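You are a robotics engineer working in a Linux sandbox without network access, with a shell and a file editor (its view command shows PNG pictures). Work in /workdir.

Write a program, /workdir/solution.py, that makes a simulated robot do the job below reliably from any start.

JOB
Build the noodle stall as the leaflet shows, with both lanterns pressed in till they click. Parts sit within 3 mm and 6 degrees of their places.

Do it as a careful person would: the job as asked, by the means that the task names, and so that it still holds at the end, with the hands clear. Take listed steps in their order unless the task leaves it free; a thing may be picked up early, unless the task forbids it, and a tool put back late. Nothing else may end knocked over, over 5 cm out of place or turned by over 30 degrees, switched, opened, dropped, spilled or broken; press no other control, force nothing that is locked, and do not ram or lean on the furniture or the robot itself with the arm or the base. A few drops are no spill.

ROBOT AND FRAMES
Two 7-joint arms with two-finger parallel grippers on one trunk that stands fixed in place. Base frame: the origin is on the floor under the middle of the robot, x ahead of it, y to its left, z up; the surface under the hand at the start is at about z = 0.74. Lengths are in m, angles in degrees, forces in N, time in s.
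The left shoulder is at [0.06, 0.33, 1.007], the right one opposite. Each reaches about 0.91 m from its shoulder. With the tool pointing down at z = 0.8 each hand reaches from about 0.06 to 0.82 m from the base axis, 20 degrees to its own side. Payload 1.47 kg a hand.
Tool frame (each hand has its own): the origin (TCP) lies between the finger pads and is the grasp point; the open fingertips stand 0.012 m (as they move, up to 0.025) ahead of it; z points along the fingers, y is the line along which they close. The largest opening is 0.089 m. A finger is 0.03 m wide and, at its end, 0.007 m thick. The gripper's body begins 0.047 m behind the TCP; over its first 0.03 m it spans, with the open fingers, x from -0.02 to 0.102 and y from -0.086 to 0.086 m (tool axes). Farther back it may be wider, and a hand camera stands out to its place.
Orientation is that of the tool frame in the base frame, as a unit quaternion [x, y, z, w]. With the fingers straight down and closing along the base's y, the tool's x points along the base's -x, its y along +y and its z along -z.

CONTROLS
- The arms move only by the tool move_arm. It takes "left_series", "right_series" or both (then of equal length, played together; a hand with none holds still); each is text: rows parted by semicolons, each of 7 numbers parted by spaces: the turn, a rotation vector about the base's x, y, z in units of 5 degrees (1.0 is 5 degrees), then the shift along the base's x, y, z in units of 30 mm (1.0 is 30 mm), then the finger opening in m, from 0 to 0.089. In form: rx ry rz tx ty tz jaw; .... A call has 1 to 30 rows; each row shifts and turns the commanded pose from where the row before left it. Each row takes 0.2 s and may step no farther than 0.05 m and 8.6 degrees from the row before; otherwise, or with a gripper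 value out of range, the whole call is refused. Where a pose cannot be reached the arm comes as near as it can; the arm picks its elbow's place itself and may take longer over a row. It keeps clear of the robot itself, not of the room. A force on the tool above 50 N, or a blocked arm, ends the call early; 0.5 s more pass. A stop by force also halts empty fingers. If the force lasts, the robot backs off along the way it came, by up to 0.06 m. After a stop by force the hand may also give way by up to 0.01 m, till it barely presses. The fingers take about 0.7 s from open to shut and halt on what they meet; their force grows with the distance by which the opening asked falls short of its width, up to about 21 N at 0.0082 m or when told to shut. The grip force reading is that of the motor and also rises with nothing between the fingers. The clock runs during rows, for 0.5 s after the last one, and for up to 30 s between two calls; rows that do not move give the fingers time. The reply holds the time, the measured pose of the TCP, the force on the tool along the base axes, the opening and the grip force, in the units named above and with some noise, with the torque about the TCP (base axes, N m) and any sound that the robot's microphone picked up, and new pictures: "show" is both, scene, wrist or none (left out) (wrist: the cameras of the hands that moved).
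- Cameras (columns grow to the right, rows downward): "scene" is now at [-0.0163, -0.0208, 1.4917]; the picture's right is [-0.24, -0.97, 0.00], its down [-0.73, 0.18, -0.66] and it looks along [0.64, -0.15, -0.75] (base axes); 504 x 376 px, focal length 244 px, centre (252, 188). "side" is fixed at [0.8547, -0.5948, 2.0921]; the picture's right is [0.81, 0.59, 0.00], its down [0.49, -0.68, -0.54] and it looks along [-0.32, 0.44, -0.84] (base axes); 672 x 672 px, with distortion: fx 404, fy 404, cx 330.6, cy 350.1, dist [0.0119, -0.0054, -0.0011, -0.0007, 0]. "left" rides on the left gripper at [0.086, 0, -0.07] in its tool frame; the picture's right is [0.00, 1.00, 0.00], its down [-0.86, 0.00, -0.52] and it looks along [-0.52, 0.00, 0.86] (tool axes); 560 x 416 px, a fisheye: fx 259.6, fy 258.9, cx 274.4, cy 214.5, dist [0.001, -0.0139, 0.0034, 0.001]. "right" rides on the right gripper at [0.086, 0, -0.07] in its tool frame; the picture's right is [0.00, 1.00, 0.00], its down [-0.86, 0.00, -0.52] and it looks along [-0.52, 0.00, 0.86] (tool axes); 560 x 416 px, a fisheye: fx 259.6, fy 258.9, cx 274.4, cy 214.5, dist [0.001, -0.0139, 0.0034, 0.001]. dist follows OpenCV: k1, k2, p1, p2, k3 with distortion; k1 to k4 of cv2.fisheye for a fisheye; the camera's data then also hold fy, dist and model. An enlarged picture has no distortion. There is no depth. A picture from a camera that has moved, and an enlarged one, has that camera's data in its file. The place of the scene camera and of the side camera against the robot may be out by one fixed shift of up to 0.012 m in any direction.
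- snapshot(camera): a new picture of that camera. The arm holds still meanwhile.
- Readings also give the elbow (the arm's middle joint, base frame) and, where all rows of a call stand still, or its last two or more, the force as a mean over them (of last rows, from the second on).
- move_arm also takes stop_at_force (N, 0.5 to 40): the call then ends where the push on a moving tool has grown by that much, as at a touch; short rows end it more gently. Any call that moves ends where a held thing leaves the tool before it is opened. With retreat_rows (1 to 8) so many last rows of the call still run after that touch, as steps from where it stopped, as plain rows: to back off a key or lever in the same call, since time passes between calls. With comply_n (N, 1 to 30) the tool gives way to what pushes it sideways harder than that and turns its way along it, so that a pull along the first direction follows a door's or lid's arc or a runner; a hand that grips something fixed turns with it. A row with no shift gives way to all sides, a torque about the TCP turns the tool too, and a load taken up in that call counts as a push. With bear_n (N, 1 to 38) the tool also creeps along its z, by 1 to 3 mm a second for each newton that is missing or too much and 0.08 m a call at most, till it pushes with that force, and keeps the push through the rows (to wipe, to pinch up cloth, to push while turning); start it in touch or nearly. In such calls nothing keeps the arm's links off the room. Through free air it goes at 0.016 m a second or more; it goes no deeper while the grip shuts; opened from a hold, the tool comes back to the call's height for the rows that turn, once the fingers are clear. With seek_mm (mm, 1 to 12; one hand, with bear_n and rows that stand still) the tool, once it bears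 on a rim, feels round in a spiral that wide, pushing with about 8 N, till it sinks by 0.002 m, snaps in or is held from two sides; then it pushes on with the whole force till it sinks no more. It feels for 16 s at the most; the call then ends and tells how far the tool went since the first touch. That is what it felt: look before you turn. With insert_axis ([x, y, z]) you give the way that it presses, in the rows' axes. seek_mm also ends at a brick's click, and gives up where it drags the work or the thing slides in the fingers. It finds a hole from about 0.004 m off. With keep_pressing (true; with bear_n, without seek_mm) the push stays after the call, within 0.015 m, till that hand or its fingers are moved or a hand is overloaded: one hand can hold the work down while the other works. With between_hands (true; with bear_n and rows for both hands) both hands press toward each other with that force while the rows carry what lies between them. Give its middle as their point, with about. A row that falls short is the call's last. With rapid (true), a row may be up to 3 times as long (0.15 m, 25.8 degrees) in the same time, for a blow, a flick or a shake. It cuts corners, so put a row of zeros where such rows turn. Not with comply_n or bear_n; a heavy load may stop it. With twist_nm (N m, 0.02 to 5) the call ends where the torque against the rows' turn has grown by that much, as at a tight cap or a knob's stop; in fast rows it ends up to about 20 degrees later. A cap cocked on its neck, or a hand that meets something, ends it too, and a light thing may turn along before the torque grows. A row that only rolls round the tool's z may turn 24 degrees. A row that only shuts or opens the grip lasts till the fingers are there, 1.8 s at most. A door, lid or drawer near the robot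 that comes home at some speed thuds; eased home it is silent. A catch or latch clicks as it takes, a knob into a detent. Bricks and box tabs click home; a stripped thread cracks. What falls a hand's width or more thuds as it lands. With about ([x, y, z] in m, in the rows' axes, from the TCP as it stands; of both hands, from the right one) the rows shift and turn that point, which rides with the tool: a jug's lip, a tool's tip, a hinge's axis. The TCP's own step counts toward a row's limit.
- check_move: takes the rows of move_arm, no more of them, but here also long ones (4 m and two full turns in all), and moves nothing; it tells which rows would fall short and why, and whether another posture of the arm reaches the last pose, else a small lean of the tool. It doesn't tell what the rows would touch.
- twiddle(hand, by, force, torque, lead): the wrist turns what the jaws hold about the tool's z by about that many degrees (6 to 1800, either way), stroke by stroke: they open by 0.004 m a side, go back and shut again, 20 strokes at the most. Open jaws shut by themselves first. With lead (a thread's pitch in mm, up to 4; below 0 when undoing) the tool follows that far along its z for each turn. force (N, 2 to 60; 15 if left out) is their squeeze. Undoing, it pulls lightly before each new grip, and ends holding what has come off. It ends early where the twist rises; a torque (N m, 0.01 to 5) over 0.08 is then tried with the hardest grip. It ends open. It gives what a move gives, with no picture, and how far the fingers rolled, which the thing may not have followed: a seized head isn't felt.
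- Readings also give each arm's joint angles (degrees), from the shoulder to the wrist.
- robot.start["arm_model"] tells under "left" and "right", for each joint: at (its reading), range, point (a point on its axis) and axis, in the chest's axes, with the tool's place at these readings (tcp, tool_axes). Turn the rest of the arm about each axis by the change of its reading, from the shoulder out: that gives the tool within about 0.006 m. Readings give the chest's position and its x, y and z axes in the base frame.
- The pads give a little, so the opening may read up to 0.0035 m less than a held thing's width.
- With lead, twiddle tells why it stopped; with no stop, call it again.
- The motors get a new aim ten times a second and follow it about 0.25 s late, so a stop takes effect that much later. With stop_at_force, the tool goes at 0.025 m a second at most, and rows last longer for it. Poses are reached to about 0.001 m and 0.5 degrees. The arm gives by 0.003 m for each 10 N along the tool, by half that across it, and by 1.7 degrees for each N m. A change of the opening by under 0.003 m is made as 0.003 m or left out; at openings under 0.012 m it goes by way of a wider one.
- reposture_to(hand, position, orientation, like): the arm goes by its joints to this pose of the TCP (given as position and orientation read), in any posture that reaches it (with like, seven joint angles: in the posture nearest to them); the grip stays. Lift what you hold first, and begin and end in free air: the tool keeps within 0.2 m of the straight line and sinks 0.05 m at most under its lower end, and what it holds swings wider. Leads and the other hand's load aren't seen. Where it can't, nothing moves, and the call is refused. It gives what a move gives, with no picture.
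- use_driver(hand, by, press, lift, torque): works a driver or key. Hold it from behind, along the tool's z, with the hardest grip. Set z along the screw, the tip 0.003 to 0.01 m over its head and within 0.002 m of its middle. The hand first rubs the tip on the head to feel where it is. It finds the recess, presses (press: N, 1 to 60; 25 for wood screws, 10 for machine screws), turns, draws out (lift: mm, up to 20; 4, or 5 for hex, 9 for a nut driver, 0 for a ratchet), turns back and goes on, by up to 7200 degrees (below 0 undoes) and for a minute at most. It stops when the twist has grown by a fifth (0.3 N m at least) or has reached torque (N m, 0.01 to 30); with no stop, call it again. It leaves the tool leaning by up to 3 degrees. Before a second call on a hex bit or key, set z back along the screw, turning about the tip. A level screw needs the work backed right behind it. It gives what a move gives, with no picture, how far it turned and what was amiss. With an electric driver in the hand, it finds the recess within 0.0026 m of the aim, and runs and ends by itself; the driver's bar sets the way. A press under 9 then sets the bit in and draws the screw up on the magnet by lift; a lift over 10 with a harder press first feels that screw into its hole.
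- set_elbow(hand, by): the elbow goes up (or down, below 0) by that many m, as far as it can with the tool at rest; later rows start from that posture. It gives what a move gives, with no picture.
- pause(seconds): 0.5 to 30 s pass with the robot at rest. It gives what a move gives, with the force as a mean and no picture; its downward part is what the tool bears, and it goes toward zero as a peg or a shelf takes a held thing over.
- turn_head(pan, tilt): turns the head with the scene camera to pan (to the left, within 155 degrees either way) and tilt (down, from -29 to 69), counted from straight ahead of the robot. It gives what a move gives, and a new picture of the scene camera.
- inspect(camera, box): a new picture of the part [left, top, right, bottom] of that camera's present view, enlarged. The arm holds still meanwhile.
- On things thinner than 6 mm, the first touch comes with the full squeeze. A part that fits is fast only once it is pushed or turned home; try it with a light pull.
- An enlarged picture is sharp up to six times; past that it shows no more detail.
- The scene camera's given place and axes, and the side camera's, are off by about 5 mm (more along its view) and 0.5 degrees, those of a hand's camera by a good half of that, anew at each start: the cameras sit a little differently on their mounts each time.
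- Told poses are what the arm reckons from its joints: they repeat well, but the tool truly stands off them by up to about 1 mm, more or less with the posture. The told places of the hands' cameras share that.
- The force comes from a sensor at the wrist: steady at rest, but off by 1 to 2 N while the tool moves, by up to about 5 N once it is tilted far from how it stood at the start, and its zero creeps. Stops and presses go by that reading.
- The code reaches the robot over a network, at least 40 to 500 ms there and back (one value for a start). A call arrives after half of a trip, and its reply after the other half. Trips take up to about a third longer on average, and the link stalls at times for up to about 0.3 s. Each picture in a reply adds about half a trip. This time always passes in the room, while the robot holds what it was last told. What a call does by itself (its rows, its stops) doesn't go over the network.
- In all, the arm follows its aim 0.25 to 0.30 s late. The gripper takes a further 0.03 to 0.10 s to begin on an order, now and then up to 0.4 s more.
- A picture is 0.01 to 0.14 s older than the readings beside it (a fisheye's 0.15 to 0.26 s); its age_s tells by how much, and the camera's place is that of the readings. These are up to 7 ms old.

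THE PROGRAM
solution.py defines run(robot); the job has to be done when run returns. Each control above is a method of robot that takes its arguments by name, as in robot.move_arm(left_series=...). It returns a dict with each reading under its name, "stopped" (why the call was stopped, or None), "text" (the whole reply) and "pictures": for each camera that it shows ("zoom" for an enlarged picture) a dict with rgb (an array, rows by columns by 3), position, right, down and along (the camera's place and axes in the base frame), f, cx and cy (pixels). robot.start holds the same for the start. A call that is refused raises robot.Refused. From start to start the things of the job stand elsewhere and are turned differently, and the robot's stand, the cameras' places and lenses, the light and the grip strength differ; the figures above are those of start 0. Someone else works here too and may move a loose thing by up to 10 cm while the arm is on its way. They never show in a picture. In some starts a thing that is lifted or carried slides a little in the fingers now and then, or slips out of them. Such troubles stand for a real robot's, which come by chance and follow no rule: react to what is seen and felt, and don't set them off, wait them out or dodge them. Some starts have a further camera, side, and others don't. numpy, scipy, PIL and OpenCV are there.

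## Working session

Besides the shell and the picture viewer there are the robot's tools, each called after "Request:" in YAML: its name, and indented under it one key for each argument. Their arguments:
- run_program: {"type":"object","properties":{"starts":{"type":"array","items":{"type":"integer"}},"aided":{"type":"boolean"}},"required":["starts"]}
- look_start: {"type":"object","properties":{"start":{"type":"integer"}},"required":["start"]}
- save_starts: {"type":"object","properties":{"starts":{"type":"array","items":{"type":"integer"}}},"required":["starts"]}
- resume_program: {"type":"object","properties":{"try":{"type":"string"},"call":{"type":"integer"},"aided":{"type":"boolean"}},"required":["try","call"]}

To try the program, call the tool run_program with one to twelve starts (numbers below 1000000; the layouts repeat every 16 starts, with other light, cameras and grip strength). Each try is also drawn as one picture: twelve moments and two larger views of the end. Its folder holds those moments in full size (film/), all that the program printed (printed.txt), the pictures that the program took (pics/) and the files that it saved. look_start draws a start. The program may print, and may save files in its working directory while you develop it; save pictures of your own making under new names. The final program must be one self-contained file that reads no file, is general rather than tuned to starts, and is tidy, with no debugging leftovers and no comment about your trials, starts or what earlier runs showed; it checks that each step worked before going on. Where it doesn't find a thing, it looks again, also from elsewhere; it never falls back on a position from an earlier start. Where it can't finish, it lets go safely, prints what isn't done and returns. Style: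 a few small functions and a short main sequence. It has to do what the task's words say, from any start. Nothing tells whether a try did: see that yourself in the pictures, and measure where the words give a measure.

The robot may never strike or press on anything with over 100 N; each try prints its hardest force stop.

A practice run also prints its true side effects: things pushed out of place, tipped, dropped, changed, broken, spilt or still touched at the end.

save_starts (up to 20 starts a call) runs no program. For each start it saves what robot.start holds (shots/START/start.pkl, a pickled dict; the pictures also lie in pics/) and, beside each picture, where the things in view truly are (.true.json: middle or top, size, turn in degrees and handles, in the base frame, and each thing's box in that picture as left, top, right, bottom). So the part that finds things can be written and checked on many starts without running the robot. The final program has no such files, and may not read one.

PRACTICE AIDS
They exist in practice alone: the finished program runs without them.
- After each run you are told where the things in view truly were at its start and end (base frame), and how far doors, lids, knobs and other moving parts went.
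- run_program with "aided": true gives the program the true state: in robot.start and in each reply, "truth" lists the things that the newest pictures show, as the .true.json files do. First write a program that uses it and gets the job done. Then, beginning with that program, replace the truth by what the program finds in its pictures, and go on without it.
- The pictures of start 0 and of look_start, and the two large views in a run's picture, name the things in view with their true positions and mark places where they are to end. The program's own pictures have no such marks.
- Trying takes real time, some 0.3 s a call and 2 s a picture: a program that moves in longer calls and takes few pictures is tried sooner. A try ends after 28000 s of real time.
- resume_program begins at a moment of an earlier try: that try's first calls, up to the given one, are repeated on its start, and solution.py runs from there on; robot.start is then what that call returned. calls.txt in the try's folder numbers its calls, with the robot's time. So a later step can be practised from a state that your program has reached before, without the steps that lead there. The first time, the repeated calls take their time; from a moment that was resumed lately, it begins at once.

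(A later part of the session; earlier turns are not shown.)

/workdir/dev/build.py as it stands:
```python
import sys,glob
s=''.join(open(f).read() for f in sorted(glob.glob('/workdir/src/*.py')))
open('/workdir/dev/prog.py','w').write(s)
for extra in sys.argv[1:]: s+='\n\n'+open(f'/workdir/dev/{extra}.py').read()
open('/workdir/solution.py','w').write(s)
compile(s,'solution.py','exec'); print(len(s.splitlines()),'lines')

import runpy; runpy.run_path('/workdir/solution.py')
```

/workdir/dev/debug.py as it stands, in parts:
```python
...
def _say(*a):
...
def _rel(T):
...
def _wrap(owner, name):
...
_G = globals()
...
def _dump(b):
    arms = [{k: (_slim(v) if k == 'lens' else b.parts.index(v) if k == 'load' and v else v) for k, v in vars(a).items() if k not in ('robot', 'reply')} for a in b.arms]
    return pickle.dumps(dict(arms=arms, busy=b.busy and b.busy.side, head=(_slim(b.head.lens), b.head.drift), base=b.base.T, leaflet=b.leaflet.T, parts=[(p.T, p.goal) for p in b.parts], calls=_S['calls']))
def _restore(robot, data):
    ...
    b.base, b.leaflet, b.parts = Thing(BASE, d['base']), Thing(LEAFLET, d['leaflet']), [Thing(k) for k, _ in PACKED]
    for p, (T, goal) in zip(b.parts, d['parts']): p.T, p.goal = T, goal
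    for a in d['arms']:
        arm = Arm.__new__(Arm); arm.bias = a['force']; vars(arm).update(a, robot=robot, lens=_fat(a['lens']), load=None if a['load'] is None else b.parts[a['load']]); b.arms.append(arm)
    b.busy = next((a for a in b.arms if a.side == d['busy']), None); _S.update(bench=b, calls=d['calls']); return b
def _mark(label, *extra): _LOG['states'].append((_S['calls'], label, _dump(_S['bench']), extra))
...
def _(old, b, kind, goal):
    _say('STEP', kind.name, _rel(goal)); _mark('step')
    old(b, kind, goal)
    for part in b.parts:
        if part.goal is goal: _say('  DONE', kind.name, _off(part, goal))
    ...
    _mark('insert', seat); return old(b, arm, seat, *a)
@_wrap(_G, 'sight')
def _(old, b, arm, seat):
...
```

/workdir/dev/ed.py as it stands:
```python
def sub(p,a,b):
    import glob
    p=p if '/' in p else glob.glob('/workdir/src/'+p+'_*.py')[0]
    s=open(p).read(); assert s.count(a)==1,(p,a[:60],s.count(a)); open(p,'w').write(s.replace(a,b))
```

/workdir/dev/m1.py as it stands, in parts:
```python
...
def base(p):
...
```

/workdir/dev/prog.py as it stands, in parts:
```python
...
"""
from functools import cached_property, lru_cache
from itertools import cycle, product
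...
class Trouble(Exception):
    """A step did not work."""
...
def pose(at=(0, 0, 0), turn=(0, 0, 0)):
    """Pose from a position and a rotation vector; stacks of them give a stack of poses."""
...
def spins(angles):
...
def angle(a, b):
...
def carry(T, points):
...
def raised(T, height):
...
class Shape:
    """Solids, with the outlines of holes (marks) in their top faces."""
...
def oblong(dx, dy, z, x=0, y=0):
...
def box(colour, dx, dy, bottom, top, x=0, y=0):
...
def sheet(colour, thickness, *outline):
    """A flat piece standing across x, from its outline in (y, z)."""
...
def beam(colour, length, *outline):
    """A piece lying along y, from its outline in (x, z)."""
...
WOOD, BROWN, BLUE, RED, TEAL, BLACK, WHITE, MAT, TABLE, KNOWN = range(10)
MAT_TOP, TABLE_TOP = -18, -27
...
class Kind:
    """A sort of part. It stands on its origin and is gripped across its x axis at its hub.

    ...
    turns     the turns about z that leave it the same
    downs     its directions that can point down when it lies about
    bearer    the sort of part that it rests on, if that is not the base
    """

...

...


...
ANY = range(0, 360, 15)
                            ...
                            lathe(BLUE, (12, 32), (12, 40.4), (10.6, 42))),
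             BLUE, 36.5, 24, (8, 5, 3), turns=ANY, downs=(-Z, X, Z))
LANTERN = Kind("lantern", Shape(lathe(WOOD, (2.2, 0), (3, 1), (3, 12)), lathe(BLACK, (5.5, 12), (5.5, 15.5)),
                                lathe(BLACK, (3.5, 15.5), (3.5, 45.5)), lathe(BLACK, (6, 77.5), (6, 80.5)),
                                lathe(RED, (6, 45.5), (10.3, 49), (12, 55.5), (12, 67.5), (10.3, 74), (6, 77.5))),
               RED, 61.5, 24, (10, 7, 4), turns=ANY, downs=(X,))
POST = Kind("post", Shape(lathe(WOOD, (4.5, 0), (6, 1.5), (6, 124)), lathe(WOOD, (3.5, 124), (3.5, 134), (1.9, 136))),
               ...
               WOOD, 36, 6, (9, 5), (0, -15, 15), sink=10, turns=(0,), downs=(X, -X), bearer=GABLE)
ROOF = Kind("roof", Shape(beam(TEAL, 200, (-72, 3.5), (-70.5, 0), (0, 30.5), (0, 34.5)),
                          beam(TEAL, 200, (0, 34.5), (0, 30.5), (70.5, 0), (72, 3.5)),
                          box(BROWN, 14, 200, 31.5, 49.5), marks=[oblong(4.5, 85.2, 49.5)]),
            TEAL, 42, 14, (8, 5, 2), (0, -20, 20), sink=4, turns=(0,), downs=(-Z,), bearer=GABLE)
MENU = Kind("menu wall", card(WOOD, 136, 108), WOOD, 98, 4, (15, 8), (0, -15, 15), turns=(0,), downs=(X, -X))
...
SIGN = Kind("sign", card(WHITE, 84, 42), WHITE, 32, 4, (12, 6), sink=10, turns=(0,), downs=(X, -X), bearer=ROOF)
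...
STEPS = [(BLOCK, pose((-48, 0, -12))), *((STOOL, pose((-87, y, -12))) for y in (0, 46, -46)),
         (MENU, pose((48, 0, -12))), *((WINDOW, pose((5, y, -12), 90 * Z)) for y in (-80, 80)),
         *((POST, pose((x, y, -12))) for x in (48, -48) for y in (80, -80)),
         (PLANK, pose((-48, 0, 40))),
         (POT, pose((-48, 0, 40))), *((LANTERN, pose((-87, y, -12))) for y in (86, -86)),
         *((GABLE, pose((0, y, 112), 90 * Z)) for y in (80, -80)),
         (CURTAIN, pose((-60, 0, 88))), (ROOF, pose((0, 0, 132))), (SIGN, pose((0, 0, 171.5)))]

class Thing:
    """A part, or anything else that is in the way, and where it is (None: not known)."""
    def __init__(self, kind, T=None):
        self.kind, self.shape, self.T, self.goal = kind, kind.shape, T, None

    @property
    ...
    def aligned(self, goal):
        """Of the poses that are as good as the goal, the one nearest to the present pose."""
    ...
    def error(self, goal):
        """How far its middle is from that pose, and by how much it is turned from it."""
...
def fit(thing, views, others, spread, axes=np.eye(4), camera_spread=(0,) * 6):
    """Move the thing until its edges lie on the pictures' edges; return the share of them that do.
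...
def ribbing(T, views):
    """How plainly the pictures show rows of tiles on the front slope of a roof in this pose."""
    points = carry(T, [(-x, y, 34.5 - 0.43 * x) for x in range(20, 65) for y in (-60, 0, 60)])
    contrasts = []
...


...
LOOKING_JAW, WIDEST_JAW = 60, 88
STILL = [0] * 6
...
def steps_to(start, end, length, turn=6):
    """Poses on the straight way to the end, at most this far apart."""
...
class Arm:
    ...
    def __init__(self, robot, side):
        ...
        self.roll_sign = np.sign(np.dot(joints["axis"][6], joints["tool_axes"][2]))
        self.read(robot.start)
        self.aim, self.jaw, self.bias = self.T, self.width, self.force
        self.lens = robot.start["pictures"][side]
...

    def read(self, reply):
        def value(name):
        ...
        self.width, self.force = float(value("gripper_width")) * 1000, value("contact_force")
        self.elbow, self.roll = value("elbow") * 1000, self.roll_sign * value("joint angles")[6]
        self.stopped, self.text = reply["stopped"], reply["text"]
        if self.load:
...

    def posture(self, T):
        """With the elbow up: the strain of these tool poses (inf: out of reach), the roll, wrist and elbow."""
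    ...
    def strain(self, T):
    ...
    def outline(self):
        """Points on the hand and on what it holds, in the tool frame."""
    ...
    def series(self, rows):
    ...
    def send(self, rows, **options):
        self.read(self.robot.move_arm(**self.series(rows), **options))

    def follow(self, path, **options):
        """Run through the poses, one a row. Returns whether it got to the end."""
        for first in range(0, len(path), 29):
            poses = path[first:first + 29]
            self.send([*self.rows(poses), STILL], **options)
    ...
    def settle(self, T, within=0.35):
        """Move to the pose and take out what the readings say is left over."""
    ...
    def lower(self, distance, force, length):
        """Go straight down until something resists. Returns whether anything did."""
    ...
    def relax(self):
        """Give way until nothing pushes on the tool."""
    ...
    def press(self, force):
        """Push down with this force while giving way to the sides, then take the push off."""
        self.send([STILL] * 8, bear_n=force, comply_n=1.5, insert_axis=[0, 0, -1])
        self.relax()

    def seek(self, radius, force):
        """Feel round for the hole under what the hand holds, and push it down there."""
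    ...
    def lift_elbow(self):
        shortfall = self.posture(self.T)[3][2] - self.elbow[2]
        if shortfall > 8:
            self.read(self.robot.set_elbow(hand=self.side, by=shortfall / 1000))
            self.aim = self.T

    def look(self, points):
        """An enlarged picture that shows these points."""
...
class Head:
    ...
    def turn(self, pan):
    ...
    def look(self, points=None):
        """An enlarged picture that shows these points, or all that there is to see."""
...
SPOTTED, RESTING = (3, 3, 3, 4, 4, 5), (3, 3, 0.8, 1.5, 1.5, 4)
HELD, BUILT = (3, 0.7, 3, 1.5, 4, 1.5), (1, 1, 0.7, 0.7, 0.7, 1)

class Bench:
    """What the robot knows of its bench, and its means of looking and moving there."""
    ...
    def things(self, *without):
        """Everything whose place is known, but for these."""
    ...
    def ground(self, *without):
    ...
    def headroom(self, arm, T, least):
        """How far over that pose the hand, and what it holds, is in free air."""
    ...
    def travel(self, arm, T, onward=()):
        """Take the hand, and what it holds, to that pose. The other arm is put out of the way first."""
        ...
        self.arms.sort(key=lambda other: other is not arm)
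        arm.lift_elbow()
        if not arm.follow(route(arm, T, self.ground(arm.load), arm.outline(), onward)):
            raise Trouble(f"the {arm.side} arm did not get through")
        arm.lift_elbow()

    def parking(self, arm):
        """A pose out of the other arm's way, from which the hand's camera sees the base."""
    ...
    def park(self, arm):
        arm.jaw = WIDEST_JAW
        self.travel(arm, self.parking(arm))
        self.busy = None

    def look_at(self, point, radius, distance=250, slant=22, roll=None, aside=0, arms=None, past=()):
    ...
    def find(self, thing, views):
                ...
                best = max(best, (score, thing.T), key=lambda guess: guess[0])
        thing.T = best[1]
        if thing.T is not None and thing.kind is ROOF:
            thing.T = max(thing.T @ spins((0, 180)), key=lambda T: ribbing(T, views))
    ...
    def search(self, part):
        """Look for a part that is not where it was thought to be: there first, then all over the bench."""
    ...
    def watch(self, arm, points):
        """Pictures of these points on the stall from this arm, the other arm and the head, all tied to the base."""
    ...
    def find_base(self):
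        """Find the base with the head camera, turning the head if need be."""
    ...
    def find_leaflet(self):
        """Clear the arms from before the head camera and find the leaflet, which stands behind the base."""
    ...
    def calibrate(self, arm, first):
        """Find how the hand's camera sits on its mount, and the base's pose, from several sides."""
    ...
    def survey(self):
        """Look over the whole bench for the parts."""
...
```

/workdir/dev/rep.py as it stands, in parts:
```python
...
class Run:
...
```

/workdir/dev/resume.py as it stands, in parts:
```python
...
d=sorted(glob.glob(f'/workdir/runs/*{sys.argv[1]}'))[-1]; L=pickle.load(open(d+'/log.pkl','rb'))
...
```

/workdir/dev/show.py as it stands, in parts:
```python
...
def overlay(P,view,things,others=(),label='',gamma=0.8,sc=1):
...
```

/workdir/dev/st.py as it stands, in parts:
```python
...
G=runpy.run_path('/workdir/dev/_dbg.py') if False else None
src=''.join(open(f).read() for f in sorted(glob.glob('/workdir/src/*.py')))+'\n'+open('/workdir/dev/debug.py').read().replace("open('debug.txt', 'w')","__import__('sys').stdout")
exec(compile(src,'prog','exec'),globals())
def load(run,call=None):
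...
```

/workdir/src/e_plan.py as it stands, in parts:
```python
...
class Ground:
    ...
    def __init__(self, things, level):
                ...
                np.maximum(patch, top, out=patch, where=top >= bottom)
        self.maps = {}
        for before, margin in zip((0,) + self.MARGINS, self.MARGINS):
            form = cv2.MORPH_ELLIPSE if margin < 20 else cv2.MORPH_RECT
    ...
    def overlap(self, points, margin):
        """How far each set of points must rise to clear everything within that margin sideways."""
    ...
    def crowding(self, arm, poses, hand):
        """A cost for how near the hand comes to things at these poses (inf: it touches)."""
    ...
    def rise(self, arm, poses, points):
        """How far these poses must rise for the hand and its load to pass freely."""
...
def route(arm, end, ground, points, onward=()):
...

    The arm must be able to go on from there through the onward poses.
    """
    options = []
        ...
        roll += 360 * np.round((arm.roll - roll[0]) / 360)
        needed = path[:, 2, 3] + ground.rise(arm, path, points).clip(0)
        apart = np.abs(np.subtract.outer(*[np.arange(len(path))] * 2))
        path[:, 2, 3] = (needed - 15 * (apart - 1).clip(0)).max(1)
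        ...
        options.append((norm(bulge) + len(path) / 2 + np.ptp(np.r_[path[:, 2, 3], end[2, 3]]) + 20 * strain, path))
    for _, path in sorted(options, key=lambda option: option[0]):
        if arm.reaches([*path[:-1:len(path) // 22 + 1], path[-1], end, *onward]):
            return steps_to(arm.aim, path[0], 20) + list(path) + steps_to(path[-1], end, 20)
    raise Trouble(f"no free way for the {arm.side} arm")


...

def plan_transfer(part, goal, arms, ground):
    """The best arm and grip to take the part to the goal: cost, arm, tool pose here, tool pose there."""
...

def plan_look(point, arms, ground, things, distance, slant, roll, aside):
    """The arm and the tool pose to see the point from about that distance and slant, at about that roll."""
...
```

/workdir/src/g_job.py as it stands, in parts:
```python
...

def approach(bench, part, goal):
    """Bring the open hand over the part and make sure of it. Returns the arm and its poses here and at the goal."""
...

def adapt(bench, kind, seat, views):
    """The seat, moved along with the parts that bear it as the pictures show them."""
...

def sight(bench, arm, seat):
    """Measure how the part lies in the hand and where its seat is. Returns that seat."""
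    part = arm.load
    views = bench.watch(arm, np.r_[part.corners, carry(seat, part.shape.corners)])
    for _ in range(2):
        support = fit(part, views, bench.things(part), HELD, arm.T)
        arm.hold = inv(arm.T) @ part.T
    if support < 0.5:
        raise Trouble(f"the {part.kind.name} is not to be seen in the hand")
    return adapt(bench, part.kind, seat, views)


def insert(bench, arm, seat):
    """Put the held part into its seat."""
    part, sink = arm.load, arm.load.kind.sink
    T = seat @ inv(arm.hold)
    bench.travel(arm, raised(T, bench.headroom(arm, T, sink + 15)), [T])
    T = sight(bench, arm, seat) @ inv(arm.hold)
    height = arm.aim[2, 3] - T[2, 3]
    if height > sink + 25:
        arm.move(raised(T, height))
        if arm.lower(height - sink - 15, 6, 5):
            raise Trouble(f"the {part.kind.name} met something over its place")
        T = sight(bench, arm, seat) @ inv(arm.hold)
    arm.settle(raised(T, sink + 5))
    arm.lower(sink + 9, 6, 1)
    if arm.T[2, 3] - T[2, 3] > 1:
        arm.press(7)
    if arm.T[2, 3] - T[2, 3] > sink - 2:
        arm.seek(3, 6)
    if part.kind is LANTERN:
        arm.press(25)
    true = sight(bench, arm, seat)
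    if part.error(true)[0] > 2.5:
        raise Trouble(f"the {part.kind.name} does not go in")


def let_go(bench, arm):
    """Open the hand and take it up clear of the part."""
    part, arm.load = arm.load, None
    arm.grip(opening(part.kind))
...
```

```bash
cd /workdir/dev; cat > x.py <<'EOF'
from ed import sub
sub('b','''ROOF = Kind("roof", Shape(beam(TEAL, 200, (-72, 3.5), (-70.5, 0), (0, 30.5), (0, 34.5)),
                          beam(TEAL, 200, (0, 34.5), (0, 30.5), (70.5, 0), (72, 3.5)),
                          box(BROWN, 14, 200, 31.5, 49.5), marks=[oblong(4.5, 85.2, 49.5)]),
            TEAL, 42, 14, (8, 5, 2), (0, -20, 20), sink=4,''','''ROOF = Kind("roof", Shape(beam(TEAL, 200, (-72, 3.6), (-72, 0), (0, 30.2), (0, 33.8)),
                          beam(TEAL, 200, (0, 33.8), (0, 30.2), (72, 0), (72, 3.6)),
                          box(BROWN, 14, 200, 30.6, 49.3), marks=[oblong(4.5, 85.2, 49.3)]),
            TEAL, 42, 14, (8, 5, 2), (0, -20, 20), sink=18,''')
sub('b','(ROOF, pose((0, 0, 132))), (SIGN, pose((0, 0, 171.5)))','(ROOF, pose((0, 0, 132.5))), (SIGN, pose((0, 0, 171.8)))')
sub('b','turns=ANY, downs=(-Z, X, Z))','turns=ANY, downs=(X, Z, -Z))')
sub('b','RED, 61.5, 24,','RED, 61.5, 23,')
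sub('b','''    downs     its directions that can point down when it lies about
''','''    downs     its directions that can point down when it lies about, the steadiest first
''')
sub('c','(-x, y, 34.5 - 0.43 * x)','(-x, y, 33.8 - 0.42 * x)')

# ---- arm
sub('d','''        self.elbow, self.roll = value("elbow") * 1000, self.roll_sign * value("joint angles")[6]
''','''        self.elbow, self.joints = value("elbow") * 1000, value("joint angles")
        self.roll = self.roll_sign * self.joints[6]
''')
sub('d','''        self.read(self.robot.move_arm(**self.series(rows), **options))
''','''        self.read(self.robot.move_arm(**self.series(rows), **options))
        if self.load and self.width < self.span * 0.6:
            part, self.load, self.aim = self.load, None, self.T
            part.lost = True
            raise Trouble(f"the {part.kind.name} slipped out of the fingers")
''')
sub('d','''        """Push down with this force while giving way to the sides, then take the push off."""
        self.send([STILL] * 8, bear_n=force, comply_n=1.5, insert_axis=[0, 0, -1])
        self.relax()
''','''        """Push down with this force while giving way to the sides. Returns whether something clicked."""
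        self.send([STILL] * 8, bear_n=force, comply_n=1.5, insert_axis=[0, 0, -1])
        clicked = "snap" in self.text or "click" in self.text
        self.relax()
        return clicked
''')
sub('d','''        if shortfall > 8:
            self.read(self.robot.set_elbow(hand=self.side, by=shortfall / 1000))
            self.aim = self.T
''','''        if shortfall > 20:
            self.read(self.robot.set_elbow(hand=self.side, by=(shortfall - 8) / 1000))
            self.aim = self.T

    def twisted(self):
        return np.abs(self.joints[[0, 2, 4]]).max() > 110 or self.joints[5] < 10

    def untwist(self):
        """Change to a posture that leaves every joint room to turn. The hand must be in free air."""
        T = inv(self.drift) @ self.aim
        x, y, _ = T[:3, 3] - self.shoulder
        like = [40 + self.turn_sign * np.degrees(np.arctan2(y, x)), -35, -35, 125, -20, 80,
                self.roll_sign * self.posture(self.aim)[1]]
        with suppress(self.robot.Refused):
            self.read(self.robot.reposture_to(hand=self.side, position=(T[:3, 3] / 1000).tolist(), like=like,
                                              orientation=Rotation.from_matrix(T[:3, :3]).as_quat().tolist()))
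            self.aim = self.T
''')
sub('d','''        self.read(robot.start)
''','''        self.turn_sign = np.sign(joints["axis"][0][2])
        self.read(robot.start)
''')
sub('a','from functools import','from contextlib import suppress\nfrom functools import')
sub('b','''        self.kind, self.shape, self.T, self.goal = kind, kind.shape, T, None
''','''        self.kind, self.shape, self.T, self.goal, self.lost = kind, kind.shape, T, None, False
''')

# ---- planner
s=open('/workdir/src/e_plan.py').read()
a=s.index('def plan_transfer('); b=s.index('def plan_look(')
s=s[:a]+'''class Station:
    """A place where a part is taken or put down, with the tool's poses there for each grip."""

    def __init__(self, kind, T, ground):
        lying = kind.round and abs(T[2, 2]) < 0.9
        level = spins(np.degrees(np.arctan2(-T[2, 0], T[2, 1])) if lying else 0)
        self.kind, self.T, self.ground, self.known = kind, T, ground, {}
        self.tools = T @ level @ kind.turns @ grips(kind)[0][:, None]

    def awkward(self, arm):
        """For each grip and each of the part's turns, what speaks against it for this arm."""
        if arm not in self.known:
            lean = angle(self.tools[..., :3, 2], -Z)
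            cost = np.where((lean > 62) | (np.abs(self.tools[..., 2, 1]) > 0.2), np.inf, lean / 40 + (lean / 45) ** 2)
            tools = self.tools[np.isfinite(cost)]
            cost[np.isfinite(cost)] += arm.strain(tools) + arm.strain(raised(tools, 60 + self.kind.sink))
            self.known[arm] = cost
        return self.known[arm]

    def choices(self, arm, grip):
        """The tool poses with this grip that the arm can take, and their whole costs."""
        if (arm, grip) not in self.known:
            cost = self.awkward(arm)[grip]
            tools = self.tools[grip][np.isfinite(cost)]
            cost = cost[np.isfinite(cost)] + self.ground.crowding(arm, tools, open_hand(self.kind))
            self.known[arm, grip] = tools[np.isfinite(cost)], cost[np.isfinite(cost)]
        return self.known[arm, grip]


Transfer = namedtuple("Transfer", "cost arm here there final", defaults=(np.inf, None, None, None, True))


def plan_transfer(start, end, arms):
    """The best arm, and its poses here and there, to take a part from one station to another in one grip."""
    best, costs = Transfer(), grips(start.kind)[1]
    for rank, arm in enumerate(arms):
        least = rank + costs + start.awkward(arm).min(1) + end.awkward(arm).min(1)
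        for grip in np.argsort(least):
            if least[grip] >= best.cost:
                break
            here, cost_here = start.choices(arm, grip)
            there, cost_there = end.choices(arm, grip) if len(here) else ((), ())
            if len(there):
                rolls = arm.posture(here)[1][:, None], arm.posture(there)[1]
                turning = np.abs(rolls[0] - rolls[1]) / 300 + np.abs(rolls[0] - arm.roll) / 600
                total = rank + costs[grip] + cost_here[:, None] + cost_there + turning
                i, j = np.unravel_index(np.argmin(total), total.shape)
                if total[i, j] < best.cost:
                    best = Transfer(total[i, j], arm, here[i], there[j])
    return best


def free_places(kind, base, ground):
    """Poses in which such a part can be put down on the mat, well clear of everything."""
    places = np.array(list(product(range(-210, 61, 30), range(-390, 391, 30), [MAT_TOP], range(0, 360, 30))))
    poses = np.concatenate([base @ pose(places[:, :3], places[:, 3:] * Z) @ rest for rest in kind.rests[:2]])
    poses = poses[np.random.default_rng(0).permutation(len(poses))[:2000]]
    x, y, _ = np.moveaxis(carry(inv(base) @ poses, kind.shape.corners), -1, 0)
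    on_mat = ((x > -230) & (x < 80) & (np.abs(y) < 410)).all(1)
    poses = poses[on_mat & (ground.overlap(carry(poses, kind.shape.outline), 16) < 1)]
    return poses[np.argsort(ground.overlap(carry(poses, kind.shape.corners), 55).clip(10) // 15, kind="stable")]


def plan_move(part, goal, arms, base, ground):
    """The transfer to the goal or, if one grip won't do that well, to a place on the mat from where it will."""
    start, end = Station(part.kind, part.T, ground), Station(part.kind, goal, ground)
    best = plan_transfer(start, end, arms)
    for tried, T in enumerate(free_places(part.kind, base, ground) if best.cost > 12 else ()):
        if tried > (25 if best.arm else 150):
            break
        stop = Station(part.kind, T, ground)
        first = plan_transfer(start, stop, arms)
        cost = first.cost + (plan_transfer(stop, end, arms).cost if first.cost < best.cost else 0) + 2
        if cost < best.cost:
            best = first._replace(cost=cost, final=False)
    return best


'''+s[b:]
open('/workdir/src/e_plan.py','w').write(s)
sub('a','from contextlib import','from collections import namedtuple\nfrom contextlib import')
sub('e','''        needed = path[:, 2, 3] + ground.rise(arm, path, points).clip(0)
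''','''        over_loose = ground.level + 68 - carry(path, points)[..., 2].min(1)
        needed = path[:, 2, 3] + np.maximum(ground.rise(arm, path, points), over_loose).clip(0)
''')
sub('e','''        self.maps = {}
''','''        self.level, self.maps = level, {}
''')
sub('e','''    The arm must be able to go on from there through the onward poses.
''','''    The arm must be able to go on from there through the onward poses. None if there is no such way.
''')
sub('e','''    for _, path in sorted(options, key=lambda option: option[0]):
        if arm.reaches''','''    for _, path in sorted(options, key=lambda option: option[0])[:16]:
        if arm.reaches''')
sub('e','''    raise Trouble(f"no free way for the {arm.side} arm")
''','''    return None
''')

# ---- bench
sub('f','''        arm.lift_elbow()
        if not arm.follow(route(arm, T, self.ground(arm.load), arm.outline(), onward)):
            raise Trouble(f"the {arm.side} arm did not get through")
        arm.lift_elbow()
''','''        if not self.steer(arm, T, onward):
            self.park(arm)
            self.busy = arm
            if not self.steer(arm, T, onward):
                raise Trouble(f"there is no free way for the {arm.side} arm")

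    def steer(self, arm, T, onward=()):
        arm.lift_elbow()
        path = route(arm, T, self.ground(arm.load), arm.outline(), onward)
        if path and not arm.follow(path):
            raise Trouble(f"the {arm.side} arm did not get through")
        arm.lift_elbow()
        return bool(path)
''')
sub('f','''        arm.jaw = WIDEST_JAW
        self.travel(arm, self.parking(arm))
        self.busy = None
''','''        arm.jaw = arm.jaw if arm.load else WIDEST_JAW
        if not self.steer(arm, self.parking(arm)):
            arm.move(raised(arm.aim, max(0, self.base.T[2, 3] + 380 - arm.T[2, 3])))
            arm.untwist()
            if not self.steer(arm, self.parking(arm)):
                raise Trouble(f"the {arm.side} arm cannot get out of the way")
        if arm.twisted():
            arm.untwist()
        self.busy = None
''')

# ---- job
s=open('/workdir/src/g_job.py').read()
a=s.index('def approach('); b=s.index('def adapt(')
s=s[:a]+'''def plan(bench, part, goal):
    if part.T is None or part.lost:
        bench.search(part)
    return plan_move(part, goal, bench.arms, bench.base.T, bench.ground(part))


def approach(bench, kind, goal):
    """Bring the open hand over a loose part of that kind and make sure of it. Returns the part and its transfer."""
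    for _ in range(5):
        spare = [part for part in bench.parts if part.kind is kind and part.goal is None]
        move, part = min(((plan(bench, part, goal), part) for part in spare), key=lambda option: option[0].cost)
        arm, before = move.arm, part.T
        if arm is None:
            raise Trouble(f"there is no way to grip the {kind.name}")
        if arm.twisted():
            bench.park(arm)
        arm.jaw = LOOKING_JAW
        bench.travel(arm, raised(move.here, bench.headroom(arm, move.here, 45)), [move.here])
        if fit(part, [arm.look(part.corners)], bench.things(part), RESTING) < 0.55:
            part.T, part.lost = before, True
        elif max(part.error(before)) < 6:
            return part, move._replace(here=part.T @ inv(before) @ move.here)
    raise Trouble(f"the {kind.name} does not stay in its place")


def take(arm, part, here):
    """Grip the part with the tool in this pose, and lift it."""
    kind = part.kind
    arm.jaw = opening(kind)
    arm.settle(raised(here, max(arm.T[2, 3] - here[2, 3], 20)), 0.6)
    height = arm.aim[2, 3] - here[2, 3]
    if height > 20 and arm.lower(height - 15, 6, 5) or arm.lower(arm.T[2, 3] - here[2, 3], 5, 2):
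        if arm.T[2, 3] - here[2, 3] > 2.5:
            raise Trouble(f"the fingers met something on the way to the {kind.name}")
        arm.move(raised(arm.aim, 1.5))
    arm.grip(0)
    if abs(arm.width - kind.width) > min(3, kind.width / 2):
        part.lost = True
        raise Trouble(f"the fingers missed the {kind.name}")
    arm.load, arm.hold, arm.span = part, inv(arm.T) @ part.T, arm.width
    arm.move(raised(arm.aim, 25), 4)


'''+s[b:]
a=s.index('def sight('); 
s=s[:a]+'''def sight(bench, arm, seat):
    """Measure how the part lies in the hand and where its seat is. Returns that seat."""
    part = arm.load
    views = bench.watch(arm, np.r_[part.corners, carry(seat, part.shape.corners)])
    for spread in (HELD, SLID, SLID):
        seen = Thing(part.kind, part.T)
        fit(seen, views, bench.things(part), spread, arm.T)
        if fit(seen, views, bench.things(part), HELD, arm.T) > 0.55:
            part.T, arm.hold = seen.T, inv(arm.T) @ seen.T
            return adapt(bench, part.kind, seat, views)
    raise Trouble(f"the {part.kind.name} is not to be seen in the hand")


def push_home(arm, T, feel):
    """From just over the seat, take the tool down to this pose. Returns whether the part went in."""
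    kind = arm.load.kind

    def height():
        return arm.T[2, 3] - T[2, 3]

    arm.settle(raised(T, kind.sink + 5))
    arm.lower(kind.sink + 9, 6, 1)
    if height() > (3 if kind is LANTERN else 1.5):
        arm.press(7)
    if feel and height() > kind.sink - 2.5:
        arm.seek(3 if kind.bearer is None else 5, 6)
    if kind is LANTERN:
        return height() < 4 and (arm.press(25) or arm.press(32) or height() < 0.8)
    return height() < 2.5


def insert(bench, arm, seat):
    """Put the held part into its seat."""
    part, sink = arm.load, arm.load.kind.sink
    T = seat @ inv(arm.hold)
    bench.travel(arm, raised(T, bench.headroom(arm, T, sink + 15)), [T])
    for attempt in range(6):
        T = sight(bench, arm, seat) @ inv(arm.hold)
        height = arm.aim[2, 3] - T[2, 3]
        if height > sink + 25:
            arm.move(raised(T, height))
            if arm.lower(height - sink - 15, 6, 5):
                raise Trouble(f"the {part.kind.name} met something over its place")
            T = sight(bench, arm, seat) @ inv(arm.hold)
        if push_home(arm, T, attempt % 2 or part.kind.bearer is None) and part.error(sight(bench, arm, seat))[0] < 2.5:
            return
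        arm.move(raised(arm.aim, T[2, 3] + sink + 8 - arm.T[2, 3]), 3)
    raise Trouble(f"the {part.kind.name} does not go in")


def let_go(bench, arm):
    """Open the hand and take it up clear of the part."""
    part, arm.load = arm.load, None
    arm.grip(opening(part.kind))
    arm.move(raised(arm.aim, 20), 4)
    arm.move(raised(arm.aim, bench.headroom(arm, arm.aim, 20)))
    arm.grip(LOOKING_JAW)


def set_down(bench, arm, T):
    """Put the held part down on the mat, with the tool in about this pose."""
    bench.travel(arm, raised(T, bench.headroom(arm, T, 20)), [T])
    arm.settle(arm.aim, 0.8)
    arm.lower(arm.T[2, 3] - T[2, 3] - 6, 6, 5) or arm.lower(10, 4, 1)
    let_go(bench, arm)


def back_off(bench):
    """After a mishap: take the working hand straight up, and open it if it holds nothing."""
    arm = bench.busy
    if arm:
        arm.aim = arm.T
        if not arm.load:
            arm.grip(max(arm.width + 6, 16) if arm.jaw == 0 else arm.jaw)
        arm.follow(steps_to(arm.aim, raised(arm.aim, bench.headroom(arm, arm.aim, 30)), 6))


def build_in(bench, kind, goal):
    """Take a part of that kind to the goal, and see that it sits there."""
    for _ in range(8):
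        try:
            if not (bench.busy and bench.busy.load):
                part, move = approach(bench, kind, goal)
                arm, seat = move.arm, move.there @ inv(move.here) @ part.T
                take(arm, part, move.here)
            if not move.final:
                set_down(bench, arm, move.there)
                continue
            insert(bench, arm, Thing(kind, seat).aligned(goal))
            let_go(bench, arm)
            part.lost = fit(part, bench.watch(arm, part.corners), bench.things(part), BUILT) < 0.5
            if not part.lost and max(np.divide(part.error(goal), (3, 5))) < 1:
                part.goal = goal
                return
        except Trouble as trouble:
            print(f"Trying again: {trouble}.")
            back_off(bench)
    raise Trouble(f"the {kind.name} could not be put in")


def prepare(bench):
    bench.find_base()
    bench.find_leaflet()
    for rank, arm in enumerate(sorted(bench.arms, key=lambda arm: norm(arm.shoulder - bench.base.hub))):
        bench.calibrate(arm, rank == 0)
    bench.survey()


def build(bench):
    for kind, goal in STEPS:
        goal = bench.base.T @ goal
        if not any(part.kind is kind and np.array_equal(part.goal, goal) for part in bench.parts):
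            build_in(bench, kind, goal)
    bench.park(bench.busy)


def run(robot):
    bench = Bench(robot)
    prepare(bench)
    build(bench)
'''
open('/workdir/src/g_job.py','w').write(s)
sub('f','''HELD, BUILT = (3, 0.7, 3, 1.5, 4, 1.5), (1, 1, 0.7, 0.7, 0.7, 1)''','''HELD, SLID, BUILT = (3, 0.7, 3, 1.5, 4, 1.5), (7, 0.7, 7, 1.5, 10, 1.5), (1, 1, 0.7, 0.7, 0.7, 1)''')
sub('f','''        thing.T = best[1]
''','''        thing.T, thing.lost = best[1], False
''')
D='/workdir/dev/debug.py'
sub(D,"arm.bias = a['force']; vars","arm.bias = a['force']; arm.span = a['width']; arm.joints = np.array([0, 0, 0, 0, 0, 90, 0]); arm.turn_sign = 1 if a['side'] == 'right' else -1; vars")
sub(D,"parts=[(p.T, p.goal) for p in b.parts]","parts=[(p.T, p.goal, p.lost) for p in b.parts]")
sub(D,"for p, (T, goal) in zip(b.parts, d['parts']): p.T, p.goal = T, goal","for p, (T, goal, *lost) in zip(b.parts, d['parts']): p.T, p.goal, p.lost = T, goal, any(lost)")
sub(D,'''@_wrap(_G, 'sight')''','''@_wrap(_G, 'back_off')
def _(old, b):
    old(b); _mark('mishap')
@_wrap(_G, 'plan_move')
def _(old, part, *a):
    t = time.time(); m = old(part, *a)
    if m.cost > 9 or not m.final: _say('  plan', part.kind.name, _rel(part.T), f'cost {m.cost:.1f} final {m.final} {time.time() - t:.0f}s')
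    return m
@_wrap(Arm, 'untwist')
def _(old, s):
    j = s.joints; old(s); _say('      untwist', s.side, j.round(), s.joints.round())
@_wrap(_G, 'sight')''')
sub(D,'''    old(b, kind, goal)
''','''    try: old(b, kind, goal)
    except Trouble:
        if b.busy and b.busy.load or not _G.get('_GO_ON'): raise
''')
EOF
python3 x.py; python3 -c "
import pickle
m=pickle.load(open('/workdir/shots/0/start.pkl','rb'))['arm_model']; print(m['right']['axis'][0], m['right']['at'], m['right']['range'])"; python3 resume.py 020_start15 727
```

```text
[0.0, 0.0, 1.0] [73.84, -44.04, -41.01, 124.35, -27.04, 91.51, -139.07] [[-175.0, 175.0], [-116.0, 118.0], [-175.0, 175.0], [-3.0, 181.0], [-175.0, 175.0], [-95.0, 178.0], [-175.0, 175.0]]
1526 lines
020_start15 727 step
```

Request:
resume_program:
  try: "020_start15"
  call: 727

```text
start 15: the program ran to its end; ended at 1222 s after 150 calls; force stops 0; side effects: none; picture: runs/022_start15/film.png
truly, at the start (base frame, m): stall post middle [0.68, -0.222, 0.817], turned -90.0 degrees; stall post middle [0.68, -0.282, 0.817], turned -90.0 degrees; stall post middle [0.68, -0.342, 0.817], turned -90.0 degrees; stall post middle [0.68, -0.402, 0.817], turned -90.0 degrees; peg stool middle [0.745, -0.337, 0.761], turned -36.0 degrees; peg stool middle [0.639, -0.276, 0.77], turned 153.0 degrees; peg stool middle [0.434, -0.338, 0.77], turned 0.0 degrees; menu wall middle [0.51, 0.243, 0.803], turned -90.0 degrees; window wall middle [0.462, 0.293, 0.788], turned -90.0 degrees; window wall middle [0.462, 0.193, 0.788], turned -90.0 degrees; counter block middle [0.474, -0.052, 0.775], turned -90.0 degrees; counter plank middle [0.415, -0.052, 0.762], turned -90.0 degrees; noodle pot middle [0.435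, 0.107, 0.764], turned 122.0 degrees; gable beam middle [0.565, -0.282, 0.774], turned 0.0 degrees; gable beam middle [0.515, -0.282, 0.774], turned 0.0 degrees; shop curtain middle [0.462, -0.327, 0.77], turned -90.0 degrees
truly, at the end (base frame, m): stall post middle [0.672, 0.024, 0.823], turned -71.0 degrees; stall post middle [0.576, 0.023, 0.823], turned -56.0 degrees; stall post middle [0.673, -0.136, 0.823], turned -69.0 degrees; stall post middle [0.577, -0.137, 0.823], turned -70.0 degrees; peg stool middle [0.537, -0.057, 0.776], turned 4.0 degrees; peg stool middle [0.537, -0.103, 0.776], turned 167.0 degrees; peg stool middle [0.537, -0.011, 0.776], turned -24.0 degrees; menu wall middle [0.67, -0.056, 0.809], turned -90.0 degrees; window wall middle [0.629, 0.024, 0.794], turned -179.0 degrees; window wall middle [0.629, -0.136, 0.794], turned -179.0 degrees; counter block middle [0.577, -0.057, 0.781], turned -90.0 degrees; counter plank middle [0.577, -0.057, 0.81], turned -90.0 degrees; noodle pot middle [0.577, -0.056, 0.822], turned 98.0 degrees; gable beam middle [0.625, 0.023, 0.904], turned -90.0 degrees; gable beam middle [0.625, -0.137, 0.904], turned 90.0 degrees; shop curtain middle [0.565, -0.057, 0.876], turned -90.0 degrees
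```

```bash
cd /workdir; cut -c1-200 runs/022_start15/debug.txt; cat runs/022_start15/printed.txt
```

```text
[0|727] STEP roof [  0.   -0.  132.5] tilt 0.0 yaw -0.0
[1035|729]       off by [-3.7   0.07 -1.83] [-153.8, 54.4, 134.6, 137.0, -18.1, 78.0, 119.2]
[1036|730]     !  | right hand out of reach, approached as far as the arm can: row 1
[1036|730]       elbow moved tool [ 0.3  0.5 -0.3] [-153.8, 54.4, 134.6, 137.0, -18.1, 78.0, 119.2] [-171.9, 43.0, 145.0, 137.7, -3.9, 74.7, 105.1]
[1042|731]       untwist right [-172.   43.  145.  138.   -4.   75.  105.] [ -1. -39. -29. 138.   2.  75.  99.]
[1042|732]     !  | left hand out of reach, approached as far as the arm can: row 1
[1042|732]       elbow moved tool [-0.3  0.2 -0.2] 0 [-174.8, 49.9, 136.4, 135.5, -11.6, 83.5, 95.1]
[1049|734]       off by [-0.45 -2.73  0.74] [-38.6, 46.3, 49.1, 87.3, -25.6, 63.1, 110.2]
[1050|736]   fit#0 roof [0] 0.88 moved [ 2.2 -0.1  1.3] [ 0.3 -0.  -0.3]
[1058|741]     shut left 13.9 [ 46.9 381.4  38.1] tilt 10.5 yaw 96.4 roll -102 f [ 0.6  0.2 -0.6]
[1066|744]       off by [-1.35  0.79  1.53] [9.3, 43.4, 37.9, 59.9, -17.8, 77.6, 130.3]
[1066|744]       joints left [  9.  43.  38.  60. -18.  78. 130.]
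[1066|746]   fit#1 base [1, 2] 0.53 moved [0.3 1.2 0.5] [-0.  -0.  -0.1]
[1066|747]     corrected right [1.38 0.7  0.47] [-0.03  0.07  0.04]
[1066|748]   fit#4 roof [1, 2, 3, 4] 0.79 moved [ 0.2 -0.  -1.5] [ 0.5 -0.6 -0.2]
[1066|748]   fit#6 gable beam [1, 2, 3, 4] 0.64 moved [ 0.7  0.7 -0.4] [ 0.3 -0.1  0.2]
[1066|748]   fit#7 gable beam [1, 2, 3, 4] 0.90 moved [ 1.1  0.7 -0.6] [-0.1  0.2  0.4]
[1066|748]   sight foot [-1.74  0.54 33.02] rot [ 0.32 -0.92 -0.14] | seat [1.34 0.41 0.06]
[1077|753]     lower 27.0 F6: went 20.9 hit True f [0.6 0.3 0.4] [  1.4   0.4 134.6] tilt 0.1 yaw -0.1
[1082|757]       relax from f [0.3 0.4 6.5] went [-0.5  0.5  0.4] [ 0.    0.48 -0.04]
[1082|757]     press (7,) went [ 0.4 -0.5  0. ] f [0.5 0.4 0.1] [  1.6   0.1 134.5] tilt 0.3 yaw -0.1
[1082|759]   fit#8 base [5, 6] 0.54 moved [0.8 0.9 0.7] [-0.  0.  0.]
[1082|761]   fit#11 roof [5, 6, 7, 8] 0.79 moved [ 0.2 -0.7 -0.4] [-0.  -0.1  0. ]
[1082|761]   sight foot [ 0.62 -1.05  1.48] rot [ 0.15  0.15 -0.04] | seat [1.23 0.46 0.18]
[1089|767]   fit#15 base [9, 10] 0.53 moved [0.6 1.1 0.6] [-0.  0. -0.]
[1089|769]   fit#18 roof [9, 10, 11, 12] 0.85 moved [-1.2  0.4 -0.8] [-0.1 -0.9  0. ]
[1089|769]   DONE roof foot [ 1.3  -0.25  0.82] rot [ 0.05 -0.79 -0.11]
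[1089|769] STEP sign [  0.    0.  171.8] tilt 0.0 yaw -0.0
[1098|772]       off by [ 0.65  0.39 -1.66] [-42.0, -33.3, -10.6, 136.1, 12.6, 83.9, 68.3]
[1108|776]   fit#19 sign [13] 0.96 moved [ 3.2 -1.1 -1.2] [ 0.8 -0.2 -0.3]
[1115|780]     shut right 4.0 [-208.4  298.7   26.1] tilt 0.9 yaw 89.8 roll -29 f [-1.5  0.2 -1. ]
[1123|783]       off by [-1.51 -1.67  1.3 ] [24.5, 31.3, 2.0, 67.1, -0.7, 81.3, -64.3]
[1123|783]       joints right [ 24.  31.   2.  67.  -1.  81. -64.]
[1123|785]   fit#20 base [14, 15] 0.00 moved [0. 0. 0.] [-0. -0.  0.]
[1123|787]   fit#23 sign [14, 15, 16, 17] 0.85 moved [-0.3  1.8  1.2] [-0.8  0.1  0. ]
[1123|787]   fit#25 roof [14, 15, 16, 17] 0.90 moved [ 0.4 -0.9 -0.5] [0.1 0.9 0. ]
[1123|787]   sight foot [-2.9   1.21 27.21] rot [-0.8  -0.03  0.11] | seat [ 1.09 -1.21  0.32]
[1131|792]     lower 19.0 F6: went 4.4 hit True f [ 0.5 -0.4 -0.3] [  1.7  -1.6 182.2] tilt 0.5 yaw 0.2
[1137|797]       relax from f [ 0.  -0.3  7.4] went [-0.5 -0.4 -0. ] [-0.41  0.57  0.08]
[1137|797]     press (7,) went [0.2 0.1 0.2] f [ 0.5  0.1 -0.8] [  1.8  -1.5 182.4] tilt 0.4 yaw 0.3
[1138|800]   fit#26 base [18, 19] 0.00 moved [0. 0. 0.] [-0. -0.  0.]
[1138|802]   sight foot [ 0.71 -0.8  19.05] rot [-0.82 -0.14  0.47] | seat [ 1.16 -1.02  0.24]
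[1148|807]     lower 19.0 F6: went 13.7 hit True f [-0.2  0.2 -0.8] [  2.2  -0.7 174.1] tilt 0.4 yaw -0.1
[1154|812]       relax from f [-0.5 -0.2  7. ] went [-0.61 -1.4   0.1 ] [0.   0.32 0.  ]
[1154|812]     press (7,) went [-0.4 -1.  -0. ] f [ 0.4  0.2 -0.8] [  1.5  -1.7 174.1] tilt 0.1 yaw -0.1
[1154|814]   fit#32 base [22, 23] 0.00 moved [0. 0. 0.] [-0. -0.  0.]
[1154|816]   fit#37 roof [22, 23, 24, 25] 0.90 moved [-0.2 -0.6  0.3] [-0.  -0.  -0.1]
[1154|816]   sight foot [0.21 0.74 1.5 ] rot [ 0.8  -0.21 -0.16] | seat [ 1.   -1.63  0.51]
[1161|822]   fit#38 base [26, 27] 0.00 moved [0. 0. 0.] [-0. -0.  0.]
[1161|824]   fit#41 sign [26, 27, 28, 29] 0.94 moved [0.2 0.6 0.6] [-0.4  0.1  0.1]
[1164|827]   fit#42 sign [30] 0.98 moved [-0.  -1.  -1.4] [-1.   0.3  0. ]
[1172|832]     shut right 4.0 [  1.7  -3.6 217.4] tilt 9.4 yaw 89.7 roll -69 f [-0.2  0.  -1.1]
[1176|835]       joints right [ 19.  28.   5.  74.   7.  75. -68.]
[1176|837]   fit#43 base [31, 32] 0.00 moved [0. 0. 0.] [-0. -0.  0.]
[1176|839]   fit#46 sign [31, 32, 33, 34] 0.87 moved [0.6 0.6 1.4] [ 0.6  0.4 -0.1]
[1176|839]   fit#48 roof [31, 32, 33, 34] 0.93 moved [ 0.3  0.7 -0. ] [ 0.1 -0.   0. ]
[1176|839]   sight foot [-1.02  2.42 26.28] rot [ 0.46  0.51 -0.12] | seat [ 1.27 -0.94  0.48]
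[1184|844]     lower 19.0 F6: went 4.0 hit True f [ 0.2  0.2 -0.7] [  2.4  -0.5 183.6] tilt 0.1 yaw -0.1
[1190|849]       relax from f [0.1 0.1 6.1] went [-0.1  0.   0.1] [0.   0.48 0.04]
[1190|849]     press (7,) went [-0.2  0.1  0. ] f [ 0.4 -0.4 -0.4] [  2.   -0.4 183.6] tilt 0.1 yaw -0.1
[1191|852]   fit#49 base [35, 36] 0.00 moved [0. 0. 0.] [-0. -0.  0.]
[1191|854]   sight foot [ 0.44  0.96 18.06] rot [ 0.22 -0.02 -0.18] | seat [ 0.96 -0.82  0.45]
[1199|857]     lower 19.0 F6: went 13.8 hit True f [ 0.1  0.2 -0.2] [  1.4  -0.3 173.9] tilt 0.3 yaw -0.3
[1205|862]       relax from f [-0.6  0.1  7.1] went [-0.9  0.2  0. ] [ 0.01  0.49 -0.04]
[1205|862]     press (7,) went [-0.8 -0.1 -0.1] f [ 0.4 -0.3 -0.4] [  0.2  -0.4 173.8] tilt 0.3 yaw -0.4
[1205|864]   fit#55 base [39, 40] 0.00 moved [0. 0. 0.] [-0. -0.  0.]
[1205|866]   fit#58 sign [39, 40, 41, 42] 0.83 moved [ 0.1  0.5 -1.9] [ 3.2 -0.5  0.1]
[1205|866]   fit#59 sign [39, 40, 41, 42] 0.87 moved [ 0.  -0.3  1.3] [-1.7  0.1  0.1]
[1205|866]   fit#60 roof [39, 40, 41, 42] 0.81 moved [-0.7  0.1 -0.1] [ 0.1  0.  -0. ]
[1205|866]   sight foot [0.29 1.34 0.99] rot [ 1.67 -0.15 -0.15] | seat [ 0.28 -0.67  0.39]
[1212|872]   fit#61 base [43, 44] 0.00 moved [0. 0. 0.] [-0. -0.  0.]
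[1212|874]   DONE sign foot [0.55 0.08 1.5 ] rot [ 1.08  0.35 -0.01]
[1222|877]       off by [ 0.06  1.91 -0.92] [-22.4, -34.4, -12.7, 137.8, 13.6, 75.5, 87.7]
[1222|877] end 185s real
```

```bash
cd /workdir/dev; python3 - <<'EOF'
from rep import *
r=Run('022_start15'); ims=[]
f,t,views,others=r.fit(len(r.log['fits'])-1); t.T=f['T']; print(f['kind'],f['views'])
roof=[o for o in others if o.kind is ROOF]
for v,n in zip(views,f['views']): ims.append(overlay(P,v,[t]+roof,others+[t],str(n),gamma=0.6))
sheet(ims,2)
EOF
```

```text
sign [43, 44, 45, 46]
```

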